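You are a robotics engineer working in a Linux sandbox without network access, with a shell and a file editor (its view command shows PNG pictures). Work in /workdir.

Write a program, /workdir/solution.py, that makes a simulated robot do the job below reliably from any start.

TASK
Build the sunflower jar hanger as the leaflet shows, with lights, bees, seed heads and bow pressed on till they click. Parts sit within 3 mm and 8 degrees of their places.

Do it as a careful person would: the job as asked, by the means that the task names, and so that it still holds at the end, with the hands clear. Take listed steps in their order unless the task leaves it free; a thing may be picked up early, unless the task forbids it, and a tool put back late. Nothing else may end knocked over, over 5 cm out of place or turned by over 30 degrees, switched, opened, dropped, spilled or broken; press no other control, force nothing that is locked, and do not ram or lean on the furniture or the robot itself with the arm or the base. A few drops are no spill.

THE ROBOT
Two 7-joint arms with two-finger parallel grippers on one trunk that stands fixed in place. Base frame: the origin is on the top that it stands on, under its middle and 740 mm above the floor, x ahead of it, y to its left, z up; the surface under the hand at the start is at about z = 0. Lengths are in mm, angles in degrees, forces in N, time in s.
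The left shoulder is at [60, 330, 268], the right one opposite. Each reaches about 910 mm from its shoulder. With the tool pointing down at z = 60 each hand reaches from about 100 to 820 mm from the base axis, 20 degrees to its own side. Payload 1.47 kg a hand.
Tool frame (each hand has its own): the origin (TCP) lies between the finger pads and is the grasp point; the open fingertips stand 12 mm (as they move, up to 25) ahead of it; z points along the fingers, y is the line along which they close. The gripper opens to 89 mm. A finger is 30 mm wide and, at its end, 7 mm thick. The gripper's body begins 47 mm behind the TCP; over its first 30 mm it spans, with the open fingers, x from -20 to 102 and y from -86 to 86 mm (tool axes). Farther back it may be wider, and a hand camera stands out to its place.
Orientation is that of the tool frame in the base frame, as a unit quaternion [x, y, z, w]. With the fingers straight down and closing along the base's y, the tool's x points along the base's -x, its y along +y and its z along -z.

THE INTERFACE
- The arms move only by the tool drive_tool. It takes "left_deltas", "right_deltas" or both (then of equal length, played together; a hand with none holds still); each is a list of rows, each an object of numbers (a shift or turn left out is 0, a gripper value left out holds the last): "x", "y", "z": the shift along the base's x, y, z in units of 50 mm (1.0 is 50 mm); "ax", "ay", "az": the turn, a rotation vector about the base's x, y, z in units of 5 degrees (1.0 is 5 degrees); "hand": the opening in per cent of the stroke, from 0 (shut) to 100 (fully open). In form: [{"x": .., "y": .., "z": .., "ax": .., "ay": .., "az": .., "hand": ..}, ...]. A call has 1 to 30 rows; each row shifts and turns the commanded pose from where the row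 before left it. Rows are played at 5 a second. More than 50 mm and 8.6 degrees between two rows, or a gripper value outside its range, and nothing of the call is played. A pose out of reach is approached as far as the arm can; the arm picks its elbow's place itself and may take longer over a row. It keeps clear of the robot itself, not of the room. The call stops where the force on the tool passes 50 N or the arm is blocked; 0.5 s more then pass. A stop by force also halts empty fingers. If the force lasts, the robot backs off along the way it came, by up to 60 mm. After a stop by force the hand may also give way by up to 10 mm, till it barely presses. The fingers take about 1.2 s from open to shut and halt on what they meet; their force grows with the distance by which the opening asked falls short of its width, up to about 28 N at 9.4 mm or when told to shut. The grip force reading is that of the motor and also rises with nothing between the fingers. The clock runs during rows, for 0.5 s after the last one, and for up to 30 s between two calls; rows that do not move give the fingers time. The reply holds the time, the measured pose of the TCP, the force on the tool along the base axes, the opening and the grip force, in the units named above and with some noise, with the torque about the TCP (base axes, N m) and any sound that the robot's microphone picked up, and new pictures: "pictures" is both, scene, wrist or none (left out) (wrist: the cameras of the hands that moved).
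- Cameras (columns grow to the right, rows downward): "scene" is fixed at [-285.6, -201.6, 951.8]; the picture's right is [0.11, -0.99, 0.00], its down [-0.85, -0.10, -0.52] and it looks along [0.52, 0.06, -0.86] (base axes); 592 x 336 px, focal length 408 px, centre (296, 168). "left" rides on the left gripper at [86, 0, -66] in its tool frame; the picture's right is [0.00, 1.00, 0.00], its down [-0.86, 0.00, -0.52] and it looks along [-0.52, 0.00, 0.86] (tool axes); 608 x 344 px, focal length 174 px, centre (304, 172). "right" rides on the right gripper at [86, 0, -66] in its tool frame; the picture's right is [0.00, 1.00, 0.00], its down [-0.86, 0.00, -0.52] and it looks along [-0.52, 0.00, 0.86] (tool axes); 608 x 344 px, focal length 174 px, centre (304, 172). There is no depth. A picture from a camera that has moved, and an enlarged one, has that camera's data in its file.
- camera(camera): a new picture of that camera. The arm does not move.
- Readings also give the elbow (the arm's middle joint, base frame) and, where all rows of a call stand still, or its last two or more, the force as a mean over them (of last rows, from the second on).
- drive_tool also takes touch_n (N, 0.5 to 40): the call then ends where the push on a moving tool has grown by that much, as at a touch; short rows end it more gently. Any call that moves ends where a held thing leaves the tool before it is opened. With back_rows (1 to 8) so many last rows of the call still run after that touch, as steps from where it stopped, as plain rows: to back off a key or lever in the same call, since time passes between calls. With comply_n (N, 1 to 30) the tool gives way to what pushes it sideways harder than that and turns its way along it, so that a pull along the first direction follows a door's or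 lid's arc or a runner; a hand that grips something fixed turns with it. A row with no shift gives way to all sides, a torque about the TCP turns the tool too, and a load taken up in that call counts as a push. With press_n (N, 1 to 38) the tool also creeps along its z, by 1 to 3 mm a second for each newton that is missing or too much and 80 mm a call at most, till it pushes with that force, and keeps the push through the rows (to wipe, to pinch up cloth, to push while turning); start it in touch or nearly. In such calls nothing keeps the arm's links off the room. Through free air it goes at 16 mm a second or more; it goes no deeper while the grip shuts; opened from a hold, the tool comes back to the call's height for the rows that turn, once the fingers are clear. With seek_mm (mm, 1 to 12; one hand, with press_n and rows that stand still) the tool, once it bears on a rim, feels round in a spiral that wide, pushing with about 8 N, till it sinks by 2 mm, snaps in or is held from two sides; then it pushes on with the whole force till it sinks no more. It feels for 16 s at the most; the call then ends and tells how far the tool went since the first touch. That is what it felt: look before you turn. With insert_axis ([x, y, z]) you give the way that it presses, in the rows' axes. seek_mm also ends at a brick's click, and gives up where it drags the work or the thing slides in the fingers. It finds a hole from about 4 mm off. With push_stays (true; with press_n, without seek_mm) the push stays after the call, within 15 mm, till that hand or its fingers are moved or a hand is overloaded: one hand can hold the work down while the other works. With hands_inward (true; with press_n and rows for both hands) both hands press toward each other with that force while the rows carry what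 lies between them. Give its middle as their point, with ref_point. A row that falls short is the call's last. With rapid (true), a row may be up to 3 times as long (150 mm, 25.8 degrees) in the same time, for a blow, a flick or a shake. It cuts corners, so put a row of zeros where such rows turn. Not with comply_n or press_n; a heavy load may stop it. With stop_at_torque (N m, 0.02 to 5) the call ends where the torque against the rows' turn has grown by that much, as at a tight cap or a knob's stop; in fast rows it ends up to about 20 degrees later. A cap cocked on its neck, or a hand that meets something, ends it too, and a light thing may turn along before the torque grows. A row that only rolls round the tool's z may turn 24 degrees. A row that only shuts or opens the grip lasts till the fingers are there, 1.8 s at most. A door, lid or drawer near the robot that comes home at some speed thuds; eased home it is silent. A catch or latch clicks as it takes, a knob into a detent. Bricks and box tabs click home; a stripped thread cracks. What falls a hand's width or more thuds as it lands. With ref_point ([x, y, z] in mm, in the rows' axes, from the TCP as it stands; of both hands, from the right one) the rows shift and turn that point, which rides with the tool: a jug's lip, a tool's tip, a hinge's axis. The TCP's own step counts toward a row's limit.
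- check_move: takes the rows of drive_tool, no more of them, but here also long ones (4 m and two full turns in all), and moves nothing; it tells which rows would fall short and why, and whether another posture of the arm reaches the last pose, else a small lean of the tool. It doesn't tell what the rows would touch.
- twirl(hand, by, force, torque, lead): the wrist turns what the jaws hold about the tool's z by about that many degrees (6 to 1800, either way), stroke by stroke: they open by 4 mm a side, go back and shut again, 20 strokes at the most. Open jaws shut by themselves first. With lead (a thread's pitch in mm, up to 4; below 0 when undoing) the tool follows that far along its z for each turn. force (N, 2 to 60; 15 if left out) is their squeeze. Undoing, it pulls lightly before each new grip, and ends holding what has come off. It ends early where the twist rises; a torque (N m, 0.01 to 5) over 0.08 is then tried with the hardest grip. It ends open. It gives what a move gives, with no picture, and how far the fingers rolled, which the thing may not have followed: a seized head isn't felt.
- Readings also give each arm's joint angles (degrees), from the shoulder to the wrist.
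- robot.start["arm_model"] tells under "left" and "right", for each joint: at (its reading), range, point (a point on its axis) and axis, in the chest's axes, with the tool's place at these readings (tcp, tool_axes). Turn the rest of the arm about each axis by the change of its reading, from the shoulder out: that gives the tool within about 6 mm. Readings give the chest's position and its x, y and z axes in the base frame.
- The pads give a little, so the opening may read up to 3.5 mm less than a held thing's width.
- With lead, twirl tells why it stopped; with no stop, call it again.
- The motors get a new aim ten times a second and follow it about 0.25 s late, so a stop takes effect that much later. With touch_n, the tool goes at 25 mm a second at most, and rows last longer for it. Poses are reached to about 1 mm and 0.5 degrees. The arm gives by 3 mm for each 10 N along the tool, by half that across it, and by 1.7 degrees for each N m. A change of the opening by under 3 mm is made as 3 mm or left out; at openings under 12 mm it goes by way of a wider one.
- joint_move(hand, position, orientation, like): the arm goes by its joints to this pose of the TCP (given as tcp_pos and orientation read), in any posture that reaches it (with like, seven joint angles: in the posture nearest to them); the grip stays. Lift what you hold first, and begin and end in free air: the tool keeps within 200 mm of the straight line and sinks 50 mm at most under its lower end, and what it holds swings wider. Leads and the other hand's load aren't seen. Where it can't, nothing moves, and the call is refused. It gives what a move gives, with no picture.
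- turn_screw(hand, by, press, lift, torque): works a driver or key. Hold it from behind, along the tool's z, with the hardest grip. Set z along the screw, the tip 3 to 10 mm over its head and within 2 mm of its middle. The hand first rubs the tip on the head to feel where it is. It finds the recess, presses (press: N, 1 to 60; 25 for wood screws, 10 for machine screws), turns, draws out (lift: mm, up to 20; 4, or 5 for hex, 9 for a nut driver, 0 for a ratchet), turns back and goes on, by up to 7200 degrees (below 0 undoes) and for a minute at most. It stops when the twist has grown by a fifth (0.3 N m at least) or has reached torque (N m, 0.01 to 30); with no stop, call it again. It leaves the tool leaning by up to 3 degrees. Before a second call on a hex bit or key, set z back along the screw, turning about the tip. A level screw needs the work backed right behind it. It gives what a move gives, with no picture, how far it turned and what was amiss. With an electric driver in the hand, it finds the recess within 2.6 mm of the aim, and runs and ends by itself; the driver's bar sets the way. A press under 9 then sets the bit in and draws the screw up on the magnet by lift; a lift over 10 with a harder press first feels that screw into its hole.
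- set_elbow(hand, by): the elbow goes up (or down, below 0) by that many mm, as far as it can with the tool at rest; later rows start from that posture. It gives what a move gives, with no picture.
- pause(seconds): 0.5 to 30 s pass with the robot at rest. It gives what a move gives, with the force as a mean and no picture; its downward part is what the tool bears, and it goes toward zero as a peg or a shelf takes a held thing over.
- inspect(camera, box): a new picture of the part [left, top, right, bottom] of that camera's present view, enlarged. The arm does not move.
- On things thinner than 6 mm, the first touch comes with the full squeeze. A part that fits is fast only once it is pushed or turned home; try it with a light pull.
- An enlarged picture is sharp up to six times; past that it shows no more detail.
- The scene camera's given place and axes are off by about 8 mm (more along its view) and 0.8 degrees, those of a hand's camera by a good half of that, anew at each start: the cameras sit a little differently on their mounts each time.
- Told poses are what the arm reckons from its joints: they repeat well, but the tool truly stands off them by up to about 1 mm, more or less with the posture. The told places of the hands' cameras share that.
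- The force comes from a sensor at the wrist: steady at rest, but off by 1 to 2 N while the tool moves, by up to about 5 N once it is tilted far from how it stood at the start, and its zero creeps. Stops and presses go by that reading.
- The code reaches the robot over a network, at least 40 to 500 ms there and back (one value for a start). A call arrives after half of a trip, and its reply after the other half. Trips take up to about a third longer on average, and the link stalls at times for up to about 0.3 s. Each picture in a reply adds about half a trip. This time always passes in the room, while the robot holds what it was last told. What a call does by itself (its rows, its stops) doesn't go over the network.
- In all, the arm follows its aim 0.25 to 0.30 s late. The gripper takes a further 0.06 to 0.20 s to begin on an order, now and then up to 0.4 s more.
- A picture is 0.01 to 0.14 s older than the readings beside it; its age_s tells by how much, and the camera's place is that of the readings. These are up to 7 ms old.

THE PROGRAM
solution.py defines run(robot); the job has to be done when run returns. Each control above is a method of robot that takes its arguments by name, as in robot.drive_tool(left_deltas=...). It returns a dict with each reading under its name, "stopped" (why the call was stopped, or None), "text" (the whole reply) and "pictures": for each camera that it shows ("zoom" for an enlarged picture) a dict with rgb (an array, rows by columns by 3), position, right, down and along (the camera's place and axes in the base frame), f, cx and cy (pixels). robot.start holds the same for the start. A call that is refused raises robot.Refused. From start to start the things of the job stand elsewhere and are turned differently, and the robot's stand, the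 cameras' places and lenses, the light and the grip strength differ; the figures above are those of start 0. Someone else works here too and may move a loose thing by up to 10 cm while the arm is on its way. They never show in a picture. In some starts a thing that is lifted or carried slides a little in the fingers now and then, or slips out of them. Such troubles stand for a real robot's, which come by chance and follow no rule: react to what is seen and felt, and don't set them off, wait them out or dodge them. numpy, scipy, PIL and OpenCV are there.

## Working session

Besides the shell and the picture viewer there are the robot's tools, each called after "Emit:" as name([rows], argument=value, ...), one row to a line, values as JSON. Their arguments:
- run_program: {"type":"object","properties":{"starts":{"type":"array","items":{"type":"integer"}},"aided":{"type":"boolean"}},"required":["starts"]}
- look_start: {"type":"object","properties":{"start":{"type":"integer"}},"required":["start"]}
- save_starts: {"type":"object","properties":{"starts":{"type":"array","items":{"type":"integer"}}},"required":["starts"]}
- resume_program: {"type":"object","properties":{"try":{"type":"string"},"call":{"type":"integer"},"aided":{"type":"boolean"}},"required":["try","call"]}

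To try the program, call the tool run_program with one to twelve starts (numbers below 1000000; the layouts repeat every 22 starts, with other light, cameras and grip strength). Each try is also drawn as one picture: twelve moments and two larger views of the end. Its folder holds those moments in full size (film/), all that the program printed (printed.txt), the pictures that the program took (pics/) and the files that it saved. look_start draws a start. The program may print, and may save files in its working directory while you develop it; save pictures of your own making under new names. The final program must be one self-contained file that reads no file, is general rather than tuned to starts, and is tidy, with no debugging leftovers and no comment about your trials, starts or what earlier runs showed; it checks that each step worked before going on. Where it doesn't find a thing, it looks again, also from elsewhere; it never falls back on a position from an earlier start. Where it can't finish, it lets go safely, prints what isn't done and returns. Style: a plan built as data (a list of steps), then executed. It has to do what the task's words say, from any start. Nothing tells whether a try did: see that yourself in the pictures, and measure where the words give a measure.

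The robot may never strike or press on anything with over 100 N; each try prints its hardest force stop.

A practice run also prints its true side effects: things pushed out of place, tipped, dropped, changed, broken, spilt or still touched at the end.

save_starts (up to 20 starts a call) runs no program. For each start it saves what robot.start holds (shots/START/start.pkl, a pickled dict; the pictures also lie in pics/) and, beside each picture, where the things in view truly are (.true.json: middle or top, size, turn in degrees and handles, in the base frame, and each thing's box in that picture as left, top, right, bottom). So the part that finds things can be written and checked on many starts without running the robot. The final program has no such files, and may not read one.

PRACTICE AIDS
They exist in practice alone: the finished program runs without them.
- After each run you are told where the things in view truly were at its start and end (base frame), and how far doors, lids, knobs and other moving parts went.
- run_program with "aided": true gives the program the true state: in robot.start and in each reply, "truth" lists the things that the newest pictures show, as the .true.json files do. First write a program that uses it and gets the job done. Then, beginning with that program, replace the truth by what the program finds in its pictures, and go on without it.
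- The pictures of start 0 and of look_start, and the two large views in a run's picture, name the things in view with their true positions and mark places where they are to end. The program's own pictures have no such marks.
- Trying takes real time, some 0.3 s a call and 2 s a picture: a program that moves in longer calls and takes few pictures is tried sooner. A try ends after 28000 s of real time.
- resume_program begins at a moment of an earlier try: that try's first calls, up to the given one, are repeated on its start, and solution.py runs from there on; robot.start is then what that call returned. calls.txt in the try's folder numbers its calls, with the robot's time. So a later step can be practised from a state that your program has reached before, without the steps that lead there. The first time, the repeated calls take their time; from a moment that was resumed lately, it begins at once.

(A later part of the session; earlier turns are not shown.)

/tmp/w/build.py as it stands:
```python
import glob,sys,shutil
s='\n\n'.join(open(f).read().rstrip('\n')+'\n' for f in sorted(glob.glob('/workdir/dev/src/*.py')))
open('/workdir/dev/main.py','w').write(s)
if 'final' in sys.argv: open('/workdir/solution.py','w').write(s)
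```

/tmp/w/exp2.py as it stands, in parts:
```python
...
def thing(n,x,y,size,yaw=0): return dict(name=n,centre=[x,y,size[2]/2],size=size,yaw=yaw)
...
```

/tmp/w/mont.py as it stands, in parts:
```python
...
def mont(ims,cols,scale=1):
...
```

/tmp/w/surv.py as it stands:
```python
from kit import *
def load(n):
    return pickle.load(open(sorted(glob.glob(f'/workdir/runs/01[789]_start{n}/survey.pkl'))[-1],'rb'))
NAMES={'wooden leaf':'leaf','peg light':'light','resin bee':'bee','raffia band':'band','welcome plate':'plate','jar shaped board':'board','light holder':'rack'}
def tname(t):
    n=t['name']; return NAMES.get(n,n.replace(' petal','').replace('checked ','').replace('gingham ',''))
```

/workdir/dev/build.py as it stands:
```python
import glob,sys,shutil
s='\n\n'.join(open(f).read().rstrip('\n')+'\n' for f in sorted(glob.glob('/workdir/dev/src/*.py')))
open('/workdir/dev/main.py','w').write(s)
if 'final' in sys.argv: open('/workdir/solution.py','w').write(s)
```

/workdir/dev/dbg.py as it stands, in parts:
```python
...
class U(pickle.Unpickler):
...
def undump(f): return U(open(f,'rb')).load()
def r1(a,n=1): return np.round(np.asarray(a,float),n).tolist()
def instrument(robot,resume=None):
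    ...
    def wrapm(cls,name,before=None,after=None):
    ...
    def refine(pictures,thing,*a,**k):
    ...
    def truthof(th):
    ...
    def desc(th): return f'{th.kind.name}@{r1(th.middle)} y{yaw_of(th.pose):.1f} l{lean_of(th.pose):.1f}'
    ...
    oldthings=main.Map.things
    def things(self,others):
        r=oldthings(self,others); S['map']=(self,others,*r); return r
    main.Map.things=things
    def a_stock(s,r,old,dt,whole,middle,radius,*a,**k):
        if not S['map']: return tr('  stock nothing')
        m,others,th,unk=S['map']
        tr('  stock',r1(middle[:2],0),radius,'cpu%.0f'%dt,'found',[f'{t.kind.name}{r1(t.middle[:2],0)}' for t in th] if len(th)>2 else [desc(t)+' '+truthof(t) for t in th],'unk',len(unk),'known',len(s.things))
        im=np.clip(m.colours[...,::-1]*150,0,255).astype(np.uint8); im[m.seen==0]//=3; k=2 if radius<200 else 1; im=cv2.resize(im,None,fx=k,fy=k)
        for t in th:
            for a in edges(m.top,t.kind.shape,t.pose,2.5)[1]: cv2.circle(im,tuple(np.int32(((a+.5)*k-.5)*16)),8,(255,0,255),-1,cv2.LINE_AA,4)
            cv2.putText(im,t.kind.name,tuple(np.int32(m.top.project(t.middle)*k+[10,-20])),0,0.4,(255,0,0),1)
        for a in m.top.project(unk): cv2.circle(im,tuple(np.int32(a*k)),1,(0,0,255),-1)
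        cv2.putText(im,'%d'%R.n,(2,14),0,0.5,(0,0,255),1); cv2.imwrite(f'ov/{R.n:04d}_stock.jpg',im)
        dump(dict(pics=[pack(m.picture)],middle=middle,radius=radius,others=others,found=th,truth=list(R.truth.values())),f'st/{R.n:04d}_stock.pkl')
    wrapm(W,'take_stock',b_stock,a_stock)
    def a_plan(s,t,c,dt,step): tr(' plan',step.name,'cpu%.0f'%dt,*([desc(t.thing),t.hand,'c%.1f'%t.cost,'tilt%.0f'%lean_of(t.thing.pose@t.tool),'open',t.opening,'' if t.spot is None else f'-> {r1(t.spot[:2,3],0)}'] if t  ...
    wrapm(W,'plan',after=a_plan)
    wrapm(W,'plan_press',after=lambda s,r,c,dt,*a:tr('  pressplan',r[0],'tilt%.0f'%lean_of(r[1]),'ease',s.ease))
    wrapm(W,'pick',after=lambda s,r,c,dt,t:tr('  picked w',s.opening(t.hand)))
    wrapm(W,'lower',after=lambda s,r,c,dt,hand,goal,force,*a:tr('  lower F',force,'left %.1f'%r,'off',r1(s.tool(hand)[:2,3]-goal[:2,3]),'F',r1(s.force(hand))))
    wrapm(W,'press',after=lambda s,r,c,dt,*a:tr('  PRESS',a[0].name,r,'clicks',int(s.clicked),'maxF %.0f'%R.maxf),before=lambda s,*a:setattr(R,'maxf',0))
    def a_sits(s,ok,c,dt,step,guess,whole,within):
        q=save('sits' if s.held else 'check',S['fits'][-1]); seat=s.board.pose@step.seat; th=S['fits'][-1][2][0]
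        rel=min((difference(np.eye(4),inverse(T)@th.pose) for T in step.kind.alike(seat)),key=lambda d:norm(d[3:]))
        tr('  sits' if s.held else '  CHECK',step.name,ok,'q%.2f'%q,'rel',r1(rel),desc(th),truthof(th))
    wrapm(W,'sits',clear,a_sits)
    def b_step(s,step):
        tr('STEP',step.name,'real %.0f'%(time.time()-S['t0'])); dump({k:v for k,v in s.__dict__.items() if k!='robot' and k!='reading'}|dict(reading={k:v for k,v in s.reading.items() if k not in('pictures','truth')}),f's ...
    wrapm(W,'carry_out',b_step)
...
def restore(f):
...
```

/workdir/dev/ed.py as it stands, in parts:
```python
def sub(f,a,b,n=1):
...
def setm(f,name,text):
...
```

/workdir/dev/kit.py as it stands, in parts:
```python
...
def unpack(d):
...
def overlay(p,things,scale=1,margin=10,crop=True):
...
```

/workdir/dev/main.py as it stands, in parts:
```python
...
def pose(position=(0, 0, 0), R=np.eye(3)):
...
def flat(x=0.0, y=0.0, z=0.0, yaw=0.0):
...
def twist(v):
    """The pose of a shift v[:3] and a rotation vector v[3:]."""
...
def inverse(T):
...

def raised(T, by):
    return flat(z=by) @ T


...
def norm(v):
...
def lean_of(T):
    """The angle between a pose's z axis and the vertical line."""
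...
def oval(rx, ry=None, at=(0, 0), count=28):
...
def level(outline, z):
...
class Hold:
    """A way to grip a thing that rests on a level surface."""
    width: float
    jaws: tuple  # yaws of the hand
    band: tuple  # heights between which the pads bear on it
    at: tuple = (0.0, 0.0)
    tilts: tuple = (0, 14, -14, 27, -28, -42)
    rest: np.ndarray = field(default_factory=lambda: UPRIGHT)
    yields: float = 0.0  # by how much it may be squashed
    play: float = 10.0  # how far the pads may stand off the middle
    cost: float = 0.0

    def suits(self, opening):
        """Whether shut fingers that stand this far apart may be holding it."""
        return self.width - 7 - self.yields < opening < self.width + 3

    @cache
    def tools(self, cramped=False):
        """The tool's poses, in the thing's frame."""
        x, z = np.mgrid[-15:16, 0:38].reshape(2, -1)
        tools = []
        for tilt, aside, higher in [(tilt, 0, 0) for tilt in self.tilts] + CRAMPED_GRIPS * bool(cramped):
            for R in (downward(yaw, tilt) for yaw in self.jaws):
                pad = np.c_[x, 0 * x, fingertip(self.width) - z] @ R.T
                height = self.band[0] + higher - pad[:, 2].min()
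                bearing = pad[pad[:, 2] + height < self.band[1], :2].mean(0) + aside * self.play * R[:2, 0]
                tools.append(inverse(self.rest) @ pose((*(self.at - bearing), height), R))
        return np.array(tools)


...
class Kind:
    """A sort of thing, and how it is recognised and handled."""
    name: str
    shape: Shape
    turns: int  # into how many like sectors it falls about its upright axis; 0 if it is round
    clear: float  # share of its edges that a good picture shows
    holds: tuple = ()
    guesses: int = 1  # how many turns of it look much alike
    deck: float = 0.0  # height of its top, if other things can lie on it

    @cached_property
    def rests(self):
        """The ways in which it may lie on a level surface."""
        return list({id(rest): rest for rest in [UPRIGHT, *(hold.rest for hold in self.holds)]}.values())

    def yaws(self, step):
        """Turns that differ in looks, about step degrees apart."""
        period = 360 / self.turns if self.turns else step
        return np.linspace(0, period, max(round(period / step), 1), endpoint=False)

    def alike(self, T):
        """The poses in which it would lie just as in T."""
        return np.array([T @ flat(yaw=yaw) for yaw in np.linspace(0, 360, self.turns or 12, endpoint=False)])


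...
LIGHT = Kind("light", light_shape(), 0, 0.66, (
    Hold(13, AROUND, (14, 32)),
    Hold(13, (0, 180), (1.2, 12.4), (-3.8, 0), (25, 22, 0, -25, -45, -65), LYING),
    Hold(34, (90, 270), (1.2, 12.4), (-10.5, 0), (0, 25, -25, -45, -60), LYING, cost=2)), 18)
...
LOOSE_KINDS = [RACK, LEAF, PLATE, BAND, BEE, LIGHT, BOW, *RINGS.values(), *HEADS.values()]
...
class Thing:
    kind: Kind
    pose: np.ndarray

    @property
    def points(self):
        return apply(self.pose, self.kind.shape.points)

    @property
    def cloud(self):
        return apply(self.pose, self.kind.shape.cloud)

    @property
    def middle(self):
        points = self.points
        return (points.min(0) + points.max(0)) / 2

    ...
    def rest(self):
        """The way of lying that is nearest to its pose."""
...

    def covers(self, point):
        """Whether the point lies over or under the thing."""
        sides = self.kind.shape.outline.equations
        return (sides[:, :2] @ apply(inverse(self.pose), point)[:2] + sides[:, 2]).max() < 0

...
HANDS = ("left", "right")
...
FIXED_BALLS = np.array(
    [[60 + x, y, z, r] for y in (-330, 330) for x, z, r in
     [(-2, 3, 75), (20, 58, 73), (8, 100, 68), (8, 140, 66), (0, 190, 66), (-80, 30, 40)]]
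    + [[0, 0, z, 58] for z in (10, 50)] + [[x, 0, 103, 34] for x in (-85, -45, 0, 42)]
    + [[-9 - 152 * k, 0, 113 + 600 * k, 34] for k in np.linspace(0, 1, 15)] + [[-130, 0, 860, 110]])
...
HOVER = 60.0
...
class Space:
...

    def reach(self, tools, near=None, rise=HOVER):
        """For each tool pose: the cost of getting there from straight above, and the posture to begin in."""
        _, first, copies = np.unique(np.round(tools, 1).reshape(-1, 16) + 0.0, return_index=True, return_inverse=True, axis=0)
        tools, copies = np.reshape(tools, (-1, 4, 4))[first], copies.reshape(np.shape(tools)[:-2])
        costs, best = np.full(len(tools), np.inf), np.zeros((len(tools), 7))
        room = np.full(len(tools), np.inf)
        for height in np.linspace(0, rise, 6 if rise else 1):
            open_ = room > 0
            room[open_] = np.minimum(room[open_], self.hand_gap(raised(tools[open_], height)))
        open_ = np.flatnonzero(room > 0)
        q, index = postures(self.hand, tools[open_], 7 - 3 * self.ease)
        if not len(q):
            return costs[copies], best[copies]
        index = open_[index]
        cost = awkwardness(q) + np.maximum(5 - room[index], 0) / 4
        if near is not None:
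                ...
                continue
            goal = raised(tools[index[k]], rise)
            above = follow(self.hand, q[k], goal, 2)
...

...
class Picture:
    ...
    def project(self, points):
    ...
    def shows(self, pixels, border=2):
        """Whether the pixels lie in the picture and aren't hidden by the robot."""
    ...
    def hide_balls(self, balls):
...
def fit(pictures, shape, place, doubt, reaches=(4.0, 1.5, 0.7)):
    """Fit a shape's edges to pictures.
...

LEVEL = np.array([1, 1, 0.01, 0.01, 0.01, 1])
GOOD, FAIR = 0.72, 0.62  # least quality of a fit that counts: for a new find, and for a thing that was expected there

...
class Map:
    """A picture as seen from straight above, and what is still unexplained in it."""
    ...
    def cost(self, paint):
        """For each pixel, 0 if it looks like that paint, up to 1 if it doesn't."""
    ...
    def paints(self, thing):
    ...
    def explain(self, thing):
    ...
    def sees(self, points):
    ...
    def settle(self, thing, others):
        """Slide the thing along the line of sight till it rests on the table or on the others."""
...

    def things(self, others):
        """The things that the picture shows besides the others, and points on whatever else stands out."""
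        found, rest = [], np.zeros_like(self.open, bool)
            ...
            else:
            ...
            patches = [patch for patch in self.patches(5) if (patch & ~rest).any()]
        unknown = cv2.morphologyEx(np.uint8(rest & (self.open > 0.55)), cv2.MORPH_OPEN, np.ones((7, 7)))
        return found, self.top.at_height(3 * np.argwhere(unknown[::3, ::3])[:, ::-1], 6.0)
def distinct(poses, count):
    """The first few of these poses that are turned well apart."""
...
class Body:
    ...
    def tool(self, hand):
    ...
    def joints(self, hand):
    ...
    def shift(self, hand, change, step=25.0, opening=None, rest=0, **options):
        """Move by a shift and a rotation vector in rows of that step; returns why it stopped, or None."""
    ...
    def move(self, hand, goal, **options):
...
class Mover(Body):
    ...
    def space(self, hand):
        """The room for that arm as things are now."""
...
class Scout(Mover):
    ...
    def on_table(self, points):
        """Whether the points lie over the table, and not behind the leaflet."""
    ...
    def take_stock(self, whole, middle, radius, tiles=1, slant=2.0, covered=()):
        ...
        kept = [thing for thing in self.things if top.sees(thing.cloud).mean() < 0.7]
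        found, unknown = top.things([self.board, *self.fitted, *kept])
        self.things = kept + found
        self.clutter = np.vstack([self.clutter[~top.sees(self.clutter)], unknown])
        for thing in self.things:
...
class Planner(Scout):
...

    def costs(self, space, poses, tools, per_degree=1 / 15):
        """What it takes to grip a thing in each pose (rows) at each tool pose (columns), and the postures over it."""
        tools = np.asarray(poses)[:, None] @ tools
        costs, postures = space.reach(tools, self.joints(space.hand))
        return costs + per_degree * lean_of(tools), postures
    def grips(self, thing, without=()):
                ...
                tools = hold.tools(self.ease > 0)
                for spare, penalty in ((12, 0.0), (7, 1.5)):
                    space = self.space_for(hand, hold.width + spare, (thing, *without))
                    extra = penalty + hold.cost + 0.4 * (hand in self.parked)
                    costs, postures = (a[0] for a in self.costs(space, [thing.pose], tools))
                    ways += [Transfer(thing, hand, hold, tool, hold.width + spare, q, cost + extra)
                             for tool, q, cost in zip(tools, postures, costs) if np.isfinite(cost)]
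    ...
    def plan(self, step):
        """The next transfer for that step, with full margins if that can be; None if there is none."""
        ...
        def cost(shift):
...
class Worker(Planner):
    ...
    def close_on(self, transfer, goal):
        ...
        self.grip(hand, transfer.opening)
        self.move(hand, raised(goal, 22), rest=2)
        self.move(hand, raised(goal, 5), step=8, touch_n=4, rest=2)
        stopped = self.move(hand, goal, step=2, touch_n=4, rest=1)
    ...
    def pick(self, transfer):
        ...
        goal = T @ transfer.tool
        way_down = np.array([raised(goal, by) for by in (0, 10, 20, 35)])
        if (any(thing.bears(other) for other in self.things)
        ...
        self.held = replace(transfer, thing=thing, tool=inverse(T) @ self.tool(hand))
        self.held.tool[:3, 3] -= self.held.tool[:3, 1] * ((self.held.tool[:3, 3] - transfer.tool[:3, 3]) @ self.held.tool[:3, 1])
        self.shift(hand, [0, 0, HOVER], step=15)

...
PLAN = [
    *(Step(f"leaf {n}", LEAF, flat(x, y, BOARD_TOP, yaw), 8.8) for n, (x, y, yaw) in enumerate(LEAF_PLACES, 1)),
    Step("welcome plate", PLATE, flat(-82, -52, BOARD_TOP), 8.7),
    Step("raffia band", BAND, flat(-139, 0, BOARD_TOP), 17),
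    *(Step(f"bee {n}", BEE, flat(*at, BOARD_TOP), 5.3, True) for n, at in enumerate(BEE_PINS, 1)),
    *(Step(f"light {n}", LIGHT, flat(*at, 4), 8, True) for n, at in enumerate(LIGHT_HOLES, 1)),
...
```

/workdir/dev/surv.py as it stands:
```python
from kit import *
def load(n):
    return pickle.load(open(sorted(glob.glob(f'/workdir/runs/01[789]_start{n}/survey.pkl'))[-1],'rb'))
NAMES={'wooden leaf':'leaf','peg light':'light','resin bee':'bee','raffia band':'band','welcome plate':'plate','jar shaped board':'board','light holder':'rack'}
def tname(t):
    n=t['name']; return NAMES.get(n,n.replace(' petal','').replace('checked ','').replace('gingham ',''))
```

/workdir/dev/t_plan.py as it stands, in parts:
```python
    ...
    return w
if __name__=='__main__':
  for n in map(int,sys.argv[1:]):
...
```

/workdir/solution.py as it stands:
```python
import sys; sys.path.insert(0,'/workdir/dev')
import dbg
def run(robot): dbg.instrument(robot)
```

```bash
cd /workdir/dev; python3 - <<'E'
from ed import *
sub('00','''def raised(T, by):
    return flat(z=by) @ T
''','''def raised(T, by, slant=0.0):
    """The pose that much higher; with a slant, a leaning tool is drawn back along its fingers, too."""
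    T = flat(z=by) @ T
    T[..., :2, 3] -= slant * by * T[..., :2, 2]
    return T
''')
sub('30','''    def reach(self, tools, near=None, rise=HOVER):
        """For each tool pose: the cost of getting there from straight above, and the posture to begin in."""''','''    def reach(self, tools, near=None, rise=HOVER, slant=0.0):
        """For each tool pose: the cost of getting there from above, and the posture to begin in."""''')
sub('30','raised(tools[open_], height)','raised(tools[open_], height, slant)')
sub('30','raised(tools[index[k]], rise)','raised(tools[index[k]], rise, slant)')
sub('80','''    cost: float
    spot''','''    cost: float
    slant: float = 0.0  # of the way down to the thing
    spot''')
sub('80','''per_degree=1 / 15):''','''per_degree=1 / 15, slant=0.0):''')
sub('80','''space.reach(tools, self.joints(space.hand))''','''space.reach(tools, self.joints(space.hand), slant=slant)''')
sub('80','''                for spare, penalty in ((12, 0.0), (7, 1.5)):
''','''                for spare, slant, penalty in [(12, 0, 0.0), (7, 0, 1.5)] + [(9, 1.4, 1.0)] * (self.ease > 0):
''')
sub('80','''[thing.pose], tools))''','''[thing.pose], tools, slant=slant))''')
sub('80','q, cost + extra)','q, cost + extra, slant)')
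sub('90','''raised(goal, 22), rest=2)
        self.move(hand, raised(goal, 5), step=8''','''raised(goal, 22, transfer.slant), rest=2)
        self.move(hand, raised(goal, 5, transfer.slant), step=8''')
sub('90','raised(goal, by) for by in (0, 10, 20, 35)','raised(goal, by, transfer.slant) for by in (0, 10, 20, 35)')
sub('90','''self.held.tool[:3, 1])
        self.shift(hand, [0, 0, HOVER], step=15)''','''self.held.tool[:3, 1])
        self.move(hand, raised(self.tool(hand), HOVER, transfer.slant), step=15)''')
sub('75','''        self.things = kept + found
''','''        whole.hide_balls(FIXED_BALLS + [0, 0, 0, 12])
        unknown = unknown[whole.shows(whole.project(unknown))]
        self.things = kept + found
''')
E
python3 build.py; export OMP_NUM_THREADS=1; python3 - <<'E'
import sys; sys.argv=['x']
from dbg import *
w=restore(sorted(glob.glob('/workdir/runs/026_start0/st/*_state.pkl'))[-1]); w.refused={h:[] for h in HANDS}
L=min(w.things,key=lambda t:norm(t.middle[:2]-[-77,35]))
w.clutter=np.zeros((0,3))
w.things=[t for t in w.things if t.kind is not LIGHT or t is L]
for k in range(3):
    tr=w.plan(PLAN[12])
    if not tr: print('none'); break
    print(w.ease,tr.hand,tr.hold.width,tr.slant,'c%.1f'%tr.cost,'tilt',lean_of(tr.thing.pose@tr.tool),None if tr.spot is None else (tr.spot[:3,3],tr.spot[2,2]))
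    if tr.spot is None: break
    w.things.remove(tr.thing); w.things.append(Thing(LIGHT,tr.spot))
E
```

```text
0.3 right 34 1.4 c17.8 tilt 59.99999777918482 (array([ 93.86, -60.77,   5.72]), np.float64(0.0174524064372836))
0.0 left 13 0 c10.8 tilt 24.99999999999999 (array([150.26, -42.38,   0.  ]), np.float64(1.0))
0.0 left 13 0 c3.4 tilt 0.0 None
```

```bash
cd /workdir/dev; python3 - <<'E'
from ed import *
sub('50','''LEVEL = np.array([1, 1, 0.01, 0.01, 0.01, 1])
''','''LEVEL, ASLANT = [4, 4, 0.01, 0.01, 0.01, 12], [4, 4, 4, 15, 15, 12]  # how far a guess may be off, in mm and degrees
''')
setm('50','recognise','''
    def best_fit(self, guesses, doubt):
        """The guess that fits the picture best once it is refined, and the quality of its fit."""
        for keep, reaches in ((4, (4,)), (1, (3, 1.5, 1))):
            fits = sorted((refine([self.picture], guess, doubt, reaches) for guess in guesses), key=lambda found: -found[1])
            guesses = [thing for thing, _ in fits[:keep]]
        thing, quality = fits[0]
        return thing, quality * (self.sees(thing.cloud).mean() > 0.55 and -4 < thing.points[:, 2].min() < 55)

    def fit_aslant(self, thing):
        """Fit the thing anew, as one that may lean on something."""
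        pivot = pose(thing.middle)
        tilts = [(0, 0), *oval(18, count=6)]
        return self.best_fit([Thing(thing.kind, pivot @ twist([0, 0, 0, *tilt, 0]) @ inverse(pivot) @ thing.pose)
                              for tilt in tilts], ASLANT)

    def recognise(self, patch, others):
        """The thing that explains most of the patch and whose edges are there, or None."""
        options = []
        for kind in LOOSE_KINDS:
            gain = self.open[patch] - np.min([self.cost(paint)[patch] for paint in set(kind.shape.paints[:-1])], 0)
            if np.maximum(gain, 0).sum() * self.step ** 2 > 0.1 * kind.shape.area:
                options += [(kind, self.matches(kind, rest, patch)) for rest in kind.rests]
        fits, least_gain = [], 0.0
        for kind, matches in sorted(options, key=lambda option: -option[1][0][0]):
            gain, share, _ = matches[0]
            if gain > least_gain and share > 0.08:
                poses = distinct([T for _, _, T in matches], kind.guesses)
                fits.append(self.best_fit([self.settle(Thing(kind, T), others) for T in poses], LEVEL))
                least_gain = max(least_gain, 0.7 * gain * (fits[-1][1] > GOOD))
        if all(quality < GOOD for _, quality in fits):
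            fits = [self.fit_aslant(thing) for thing, quality in fits[:3] if quality > 0.25]
        thing, quality = max(fits, key=lambda found: found[1], default=(None, 0))
        return thing if quality > GOOD else None
''')
sub('50','''    def things(self, others):
        """The things that the picture shows besides the others, and points on whatever else stands out."""''','''    def things(self, others, expected=()):
        """The things that the picture shows besides the others, and points on whatever else stands out."""''')
sub('50','''        unknown = cv2.morph''','''        for guess in expected:
            if all(norm(guess.middle - thing.middle) > (20 if thing.kind is guess.kind else 8) for thing in found):
                thing, quality = self.best_fit([guess], LEVEL if guess.lies_level else ASLANT)
                if quality > FAIR:
                    found.append(thing)
                    self.explain(thing)
        unknown = cv2.morph''')
sub('10','''    def covers(self, point):''','''    @property
    def lies_level(self):
        return self.rest[2, :3] @ self.pose[2, :3] > 0.999

    def covers(self, point):''')
sub('75','''top.things([self.board, *self.fitted, *kept])''','''top.things([self.board, *self.fitted, *kept], [thing for thing in self.things if thing not in kept])''')
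s=open('dbg.py').read()
s=s.replace("""    def things(self,others):
        r=oldthings(self,others);""","""    def things(self,others,*a):
        r=oldthings(self,others,*a);""").replace("f'{t.kind.name}{r1(t.middle[:2],0)}'","f'{t.kind.name}{r1(t.middle[:2],0)}'+('' if t.lies_level else 'ASLANT')")
s=s.replace("    wrapm(W,'press',","""    wrapm(W,'feel_in',after=lambda s,r,c,dt,step,hand,goal,w:tr('  in',r,'at',r1(s.tool(hand)[:3,3]-goal[:3,3])))
    wrapm(W,'slide_board',after=lambda s,r,c,dt,t,sh:tr('  SLID',r1(sh),desc(s.board),truthof(s.board)))
    wrapm(W,'press',""").replace("'open',t.opening,","'open',t.opening,'ease',s.ease,'slant'*(t.slant>0),")
open('dbg.py','w').write(s)
E
grep -n "LEVEL" src/*.py | cut -c1-150; python3 build.py; cat t_det3.py | head -30
```

```text
src/50_finding.py:3:LEVEL, ASLANT = [4, 4, 0.01, 0.01, 0.01, 12], [4, 4, 4, 15, 15, 12]  # how far a guess may be off, in mm and degrees
src/50_finding.py:108:                fits.append(self.best_fit([self.settle(Thing(kind, T), others) for T in poses], LEVEL))
src/50_finding.py:141:                thing, quality = self.best_fit([guess], LEVEL if guess.lies_level else ASLANT)
from surv import *
import collections
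D=sum((pickle.load(open(f,'rb')) for f in sys.argv[1:]),[])
K={k.name:k for k in LOOSE_KINDS}
Q=collections.defaultdict(list); ims=[]
for d in D:
    for name,P in d['things']:
        rec=[r for r in d['log'] if np.allclose(r[1],P)][0]; Q[name].append((rec[4],d['n'],d['i'],P,rec))
for name,v in Q.items():
    v.sort(key=lambda a:a[0]); print('%-18s'%name,len(v),[(round(float(a[0]),2),a[1],a[2]) for a in v[:7]],'med %.2f'%np.median([a[0] for a in v]))
for name,cnt in (('bow',8),('large orange ring',4),('rack',2),('brown seed head',2)):
    for q,n,i,P,rec in Q[name][:cnt]:
        p=unpack(load(n)['views'][i]['p']); im=overlay(p,[Thing(K[name],P)],1.3,12); im=cv2.resize(im,None,fx=240/max(im.shape),fy=240/max(im.shape)); cv2.putText(im,'%d/%d q%.2f s%.2f'%(n,i,q,rec[3]),(2,12),0,0.45,(0,0,255),1); ims.append(im)
cv2.imwrite('../v/a.png',mont(ims,6))
```

```bash
cd /workdir/dev; cat > t_stock.py <<'E'
from dbg import *
def remap(f):
    d=undump(f); p=unpack(d['pics'][0]); m,r=d['middle'],d['radius']
    w=restore(sorted(glob.glob(os.path.dirname(f)+'/*_state.pkl'))[0]); slant=1.25 if r>200 else 2
    def oi(points):
        rays=points-p.camera[:3,3]; return w.on_table(points)&(norm(rays[...,:2])<-slant*rays[...,2])&(norm(points[...,:2]-m[:2])<r)
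    area=level(np.mgrid[-r:r:25j,-r:r:25j].reshape(2,-1).T+m[:2],6); area=area[oi(area)&p.shows(p.project(area))]
    return d,Map(p,area[:,:2].min(0)-r/12,area[:,:2].max(0)+r/12,1.0,oi)
def ds(t): return f'{t.kind.name}{r1(t.middle,0)}'+('' if t.lies_level else ' ASLANT %.0f'%np.degrees(np.arccos(t.rest[2,:3]@t.pose[2,:3])))
if __name__=='__main__':
  ims=[]; T=0;N=0
  for f in sorted(sum((glob.glob(f'/workdir/runs/{a}/st/*_stock.pkl') for a in sys.argv[2:]),[])):
    d,top=remap(f); t0=time.time(); found,unk=top.things(d['others']); T+=time.time()-t0; N+=1
    new=[t for t in found if not any(o.kind.name==t.kind.name and norm(o.middle-t.middle)<4 for o in d['found'])]; gone=[t for t in d['found'] if not any(o.kind.name==t.kind.name and norm(o.middle-t.middle)<4 for o in found)]
    if new or gone:
        print(f[14:-10],int(d['radius']),'new',[ds(t) for t in new],'gone',[ds(t) for t in gone],flush=True)
        for t in new:
            im=overlay(top.picture,[t],2,14); im=cv2.resize(im,None,fx=230/max(im.shape),fy=230/max(im.shape)); cv2.putText(im,f[23:-10].replace('/st','')+t.kind.name[:10],(2,12),0,0.45,(0,0,255),1); ims.append(im)
  print(N,'%.0fs'%T)
  if ims: cv2.imwrite(f'/workdir/v/{sys.argv[1]}.png',mont(ims[:48],8))
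E
export OMP_NUM_THREADS=1 OPENBLAS_NUM_THREADS=1; (python3 t_stock.py a 026_start2 026_start3 026_start0 026_start10 > /tmp/a.txt 2>&1 & python3 t_stock.py b 026_start18 026_start6 026_start20 026_start11 026_start7 > /tmp/b.txt 2>&1; wait); cat /tmp/a.txt /tmp/b.txt | cut -c1-170
```

```text
026_start10/st/0475 71 new ['bee[460.0, -6.0, 7.0]'] gone []
026_start2/st/0716 444 new ['light[273.0, 53.0, 14.0] ASLANT 7'] gone []
026_start2/st/1238 94 new ['bow[372.0, -67.0, 31.0]'] gone []
026_start2/st/1260 94 new ['bow[376.0, -67.0, 36.0] ASLANT 14'] gone []
026_start2/st/1282 94 new ['bow[375.0, -67.0, 36.0] ASLANT 14'] gone []
026_start2/st/1303 94 new ['bow[376.0, -66.0, 35.0] ASLANT 15'] gone []
026_start3/st/0786 61 new [] gone ['light[107.0, -124.0, 17.0]']
172 222s
026_start20/st/0467 71 new [] gone ['light[487.0, 3.0, 6.0]']
157 178s
```

View /workdir/v/a.png

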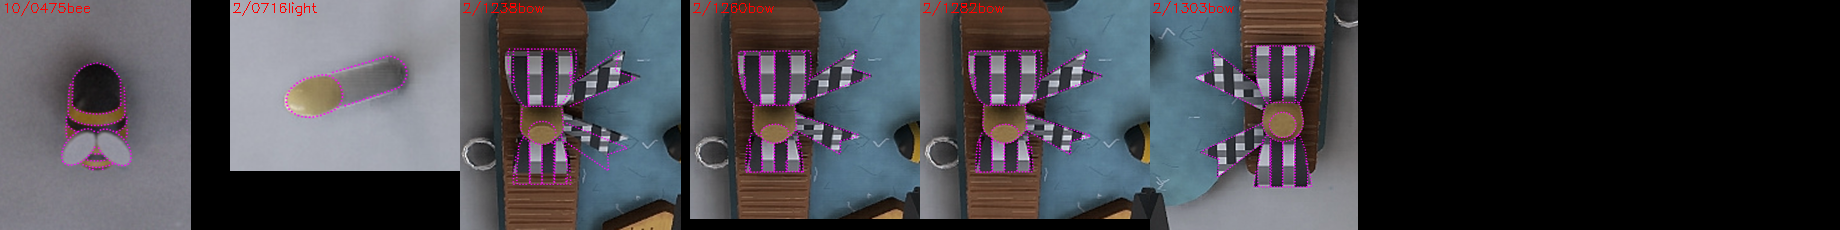

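```bash
cd /workdir/dev; python3 mont.py /workdir/v/m.png 2 1.5 ../runs/026_start3/ov/0786_stock.jpg ../runs/026_start20/ov/0467_stock.jpg; grep -A1 "^\[786 " ../runs/026_start3/trace.txt | cut -c1-220; grep -A1 "^\[467 " ../runs/026_start20/trace.txt | cut -c1-220
```

```text
[786 1000s]   stock [106.0, -123.0] 61.55 cpu0 found ['light@[107.1, -123.7, 17.1] y0.3 l0.0 T[107.0, -123.0, 17.0] y-45.0 tilt0 z[0.0, 35.0]'] unk 0 known 9
[792 1010s]   picked w 12.5
[467 476s]   stock [523.0, 48.0] 71.0 cpu0 found ['bee[524.0, 48.0]', 'light[474.0, 60.0]', 'light[487.0, 3.0]'] unk 0 known 14
[473 485s]   picked w 18.7
```

View /workdir/v/m.png

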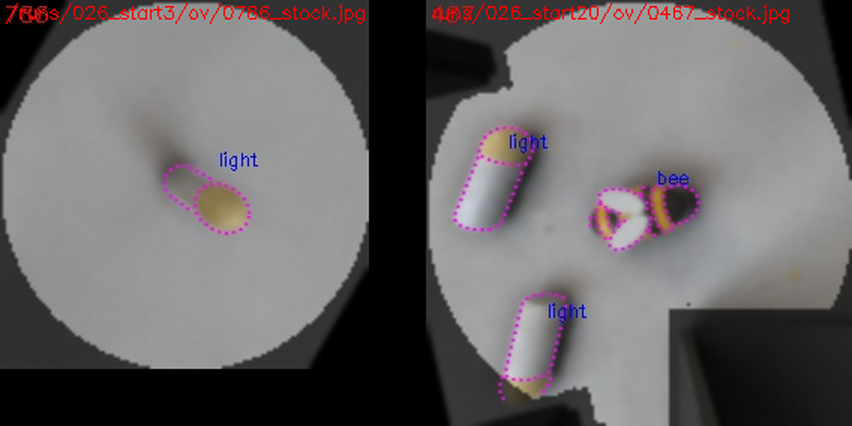

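```bash
cd /workdir/dev; python3 - <<'E'
from ed import *
setm('50','fit_aslant','''
    def fit_aslant(self, thing, quality):
        """Improve on a level fit of that quality, if the thing leans on something."""
        pivot = pose(thing.middle)
        leaning, better = self.best_fit([Thing(thing.kind, pivot @ twist([0, 0, 0, *tilt, 0]) @ inverse(pivot) @ thing.pose)
                                         for tilt in [(0, 0), *oval(18, count=6)]], ASLANT)
        return leaning if better > quality + 0.1 else thing, max(quality, better - 0.02)
''')
sub('50','''        if all(quality < GOOD for _, quality in fits):
            fits = [self.fit_aslant(thing) for thing, quality in fits[:3] if quality > 0.25]
''','''        if all(quality < 0.88 for _, quality in fits):
            fits = [self.fit_aslant(*found) for found in sorted(fits, key=lambda found: -found[1])[:3] if found[1] > 0.25]
''')
E
python3 build.py; export OMP_NUM_THREADS=1 OPENBLAS_NUM_THREADS=1; (python3 t_stock.py a 026_start2 026_start3 026_start0 026_start10 > /tmp/a.txt 2>&1 & python3 t_stock.py b 026_start18 026_start6 026_start20 026_start11 026_start7 > /tmp/b.txt 2>&1; wait); cat /tmp/a.txt /tmp/b.txt | cut -c1-170
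```

```text
026_start10/st/0475 71 new ['bee[460.0, -6.0, 7.0]'] gone []
026_start2/st/0716 444 new ['light[273.0, 53.0, 14.0] ASLANT 7'] gone []
026_start2/st/1232 444 new ['bow[376.0, -67.0, 36.0] ASLANT 15'] gone ['bow[376.0, -67.0, 31.0]']
026_start2/st/1238 94 new ['bow[376.0, -67.0, 36.0] ASLANT 14'] gone []
026_start2/st/1260 94 new ['bow[376.0, -67.0, 36.0] ASLANT 14'] gone []
026_start2/st/1276 444 new ['bow[376.0, -66.0, 36.0] ASLANT 15'] gone ['bow[376.0, -66.0, 31.0]']
026_start2/st/1282 94 new ['bow[375.0, -67.0, 36.0] ASLANT 14'] gone []
026_start2/st/1303 94 new ['bow[376.0, -66.0, 35.0] ASLANT 15'] gone []
026_start2/st/1318 444 new ['bow[376.0, -66.0, 36.0] ASLANT 15'] gone ['bow[377.0, -66.0, 31.0]']
026_start2/st/1324 94 new ['bow[376.0, -66.0, 35.0] ASLANT 15'] gone ['bow[378.0, -66.0, 31.0]']
026_start3/st/0786 61 new [] gone ['light[107.0, -124.0, 17.0]']
172 203s
026_start20/st/0467 71 new [] gone ['light[487.0, 3.0, 6.0]']
157 164s
```

```bash
cd /workdir; ls; ls dev dev/src; wc -l dev/src/*.py; cat dev/wrapper.py; cat solution.py | head -30
```

```text
dev
pics
runs
shots
solution.py
start0
v
dev:
__pycache__
allplan.sh
ba.py
ba0.npy
base.py
boardtop.py
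build.py
cal.pkl
d1.pkl
d2.pkl
dbg.py
ed.py
exp.py
exp2.py
kin.py
kit.py
lab.pkl
leaflets.pkl
lows.py
main.py
mont.py
probe_all.pkl
show.py
src
sumr.py
surv.py
t_bias.py
t_bow.py
t_cal.py
t_det.py
t_det2.py
t_det3.py
t_dim.py
t_feat.py
t_give.py
t_hand.py
t_leaflet.py
t_miss.py
t_paint.py
t_parts.py
t_parts2.py
t_plan.py
t_probe.py
t_probe2.py
t_ref.py
t_stock.py
t_tune.py
t_why.py
truthall.py
wrapper.py

dev/src:
00_head.py
10_shapes.py
20_arm.py
30_space.py
40_picture.py
45_fit.py
50_finding.py
60_body.py
70_mover.py
75_scout.py
80_planner.py
90_worker.py
95_run.py
   121 dev/src/00_head.py
   297 dev/src/10_shapes.py
   122 dev/src/20_arm.py
   169 dev/src/30_space.py
   183 dev/src/40_picture.py
    99 dev/src/45_fit.py
   167 dev/src/50_finding.py
   125 dev/src/60_body.py
    87 dev/src/70_mover.py
   155 dev/src/75_scout.py
   190 dev/src/80_planner.py
   328 dev/src/90_worker.py
    27 dev/src/95_run.py
  2070 total
import sys; sys.path.insert(0,'/workdir/dev')
import dbg
def run(robot): dbg.instrument(robot)
import sys; sys.path.insert(0,'/workdir/dev')
import dbg
def run(robot): dbg.instrument(robot)
```

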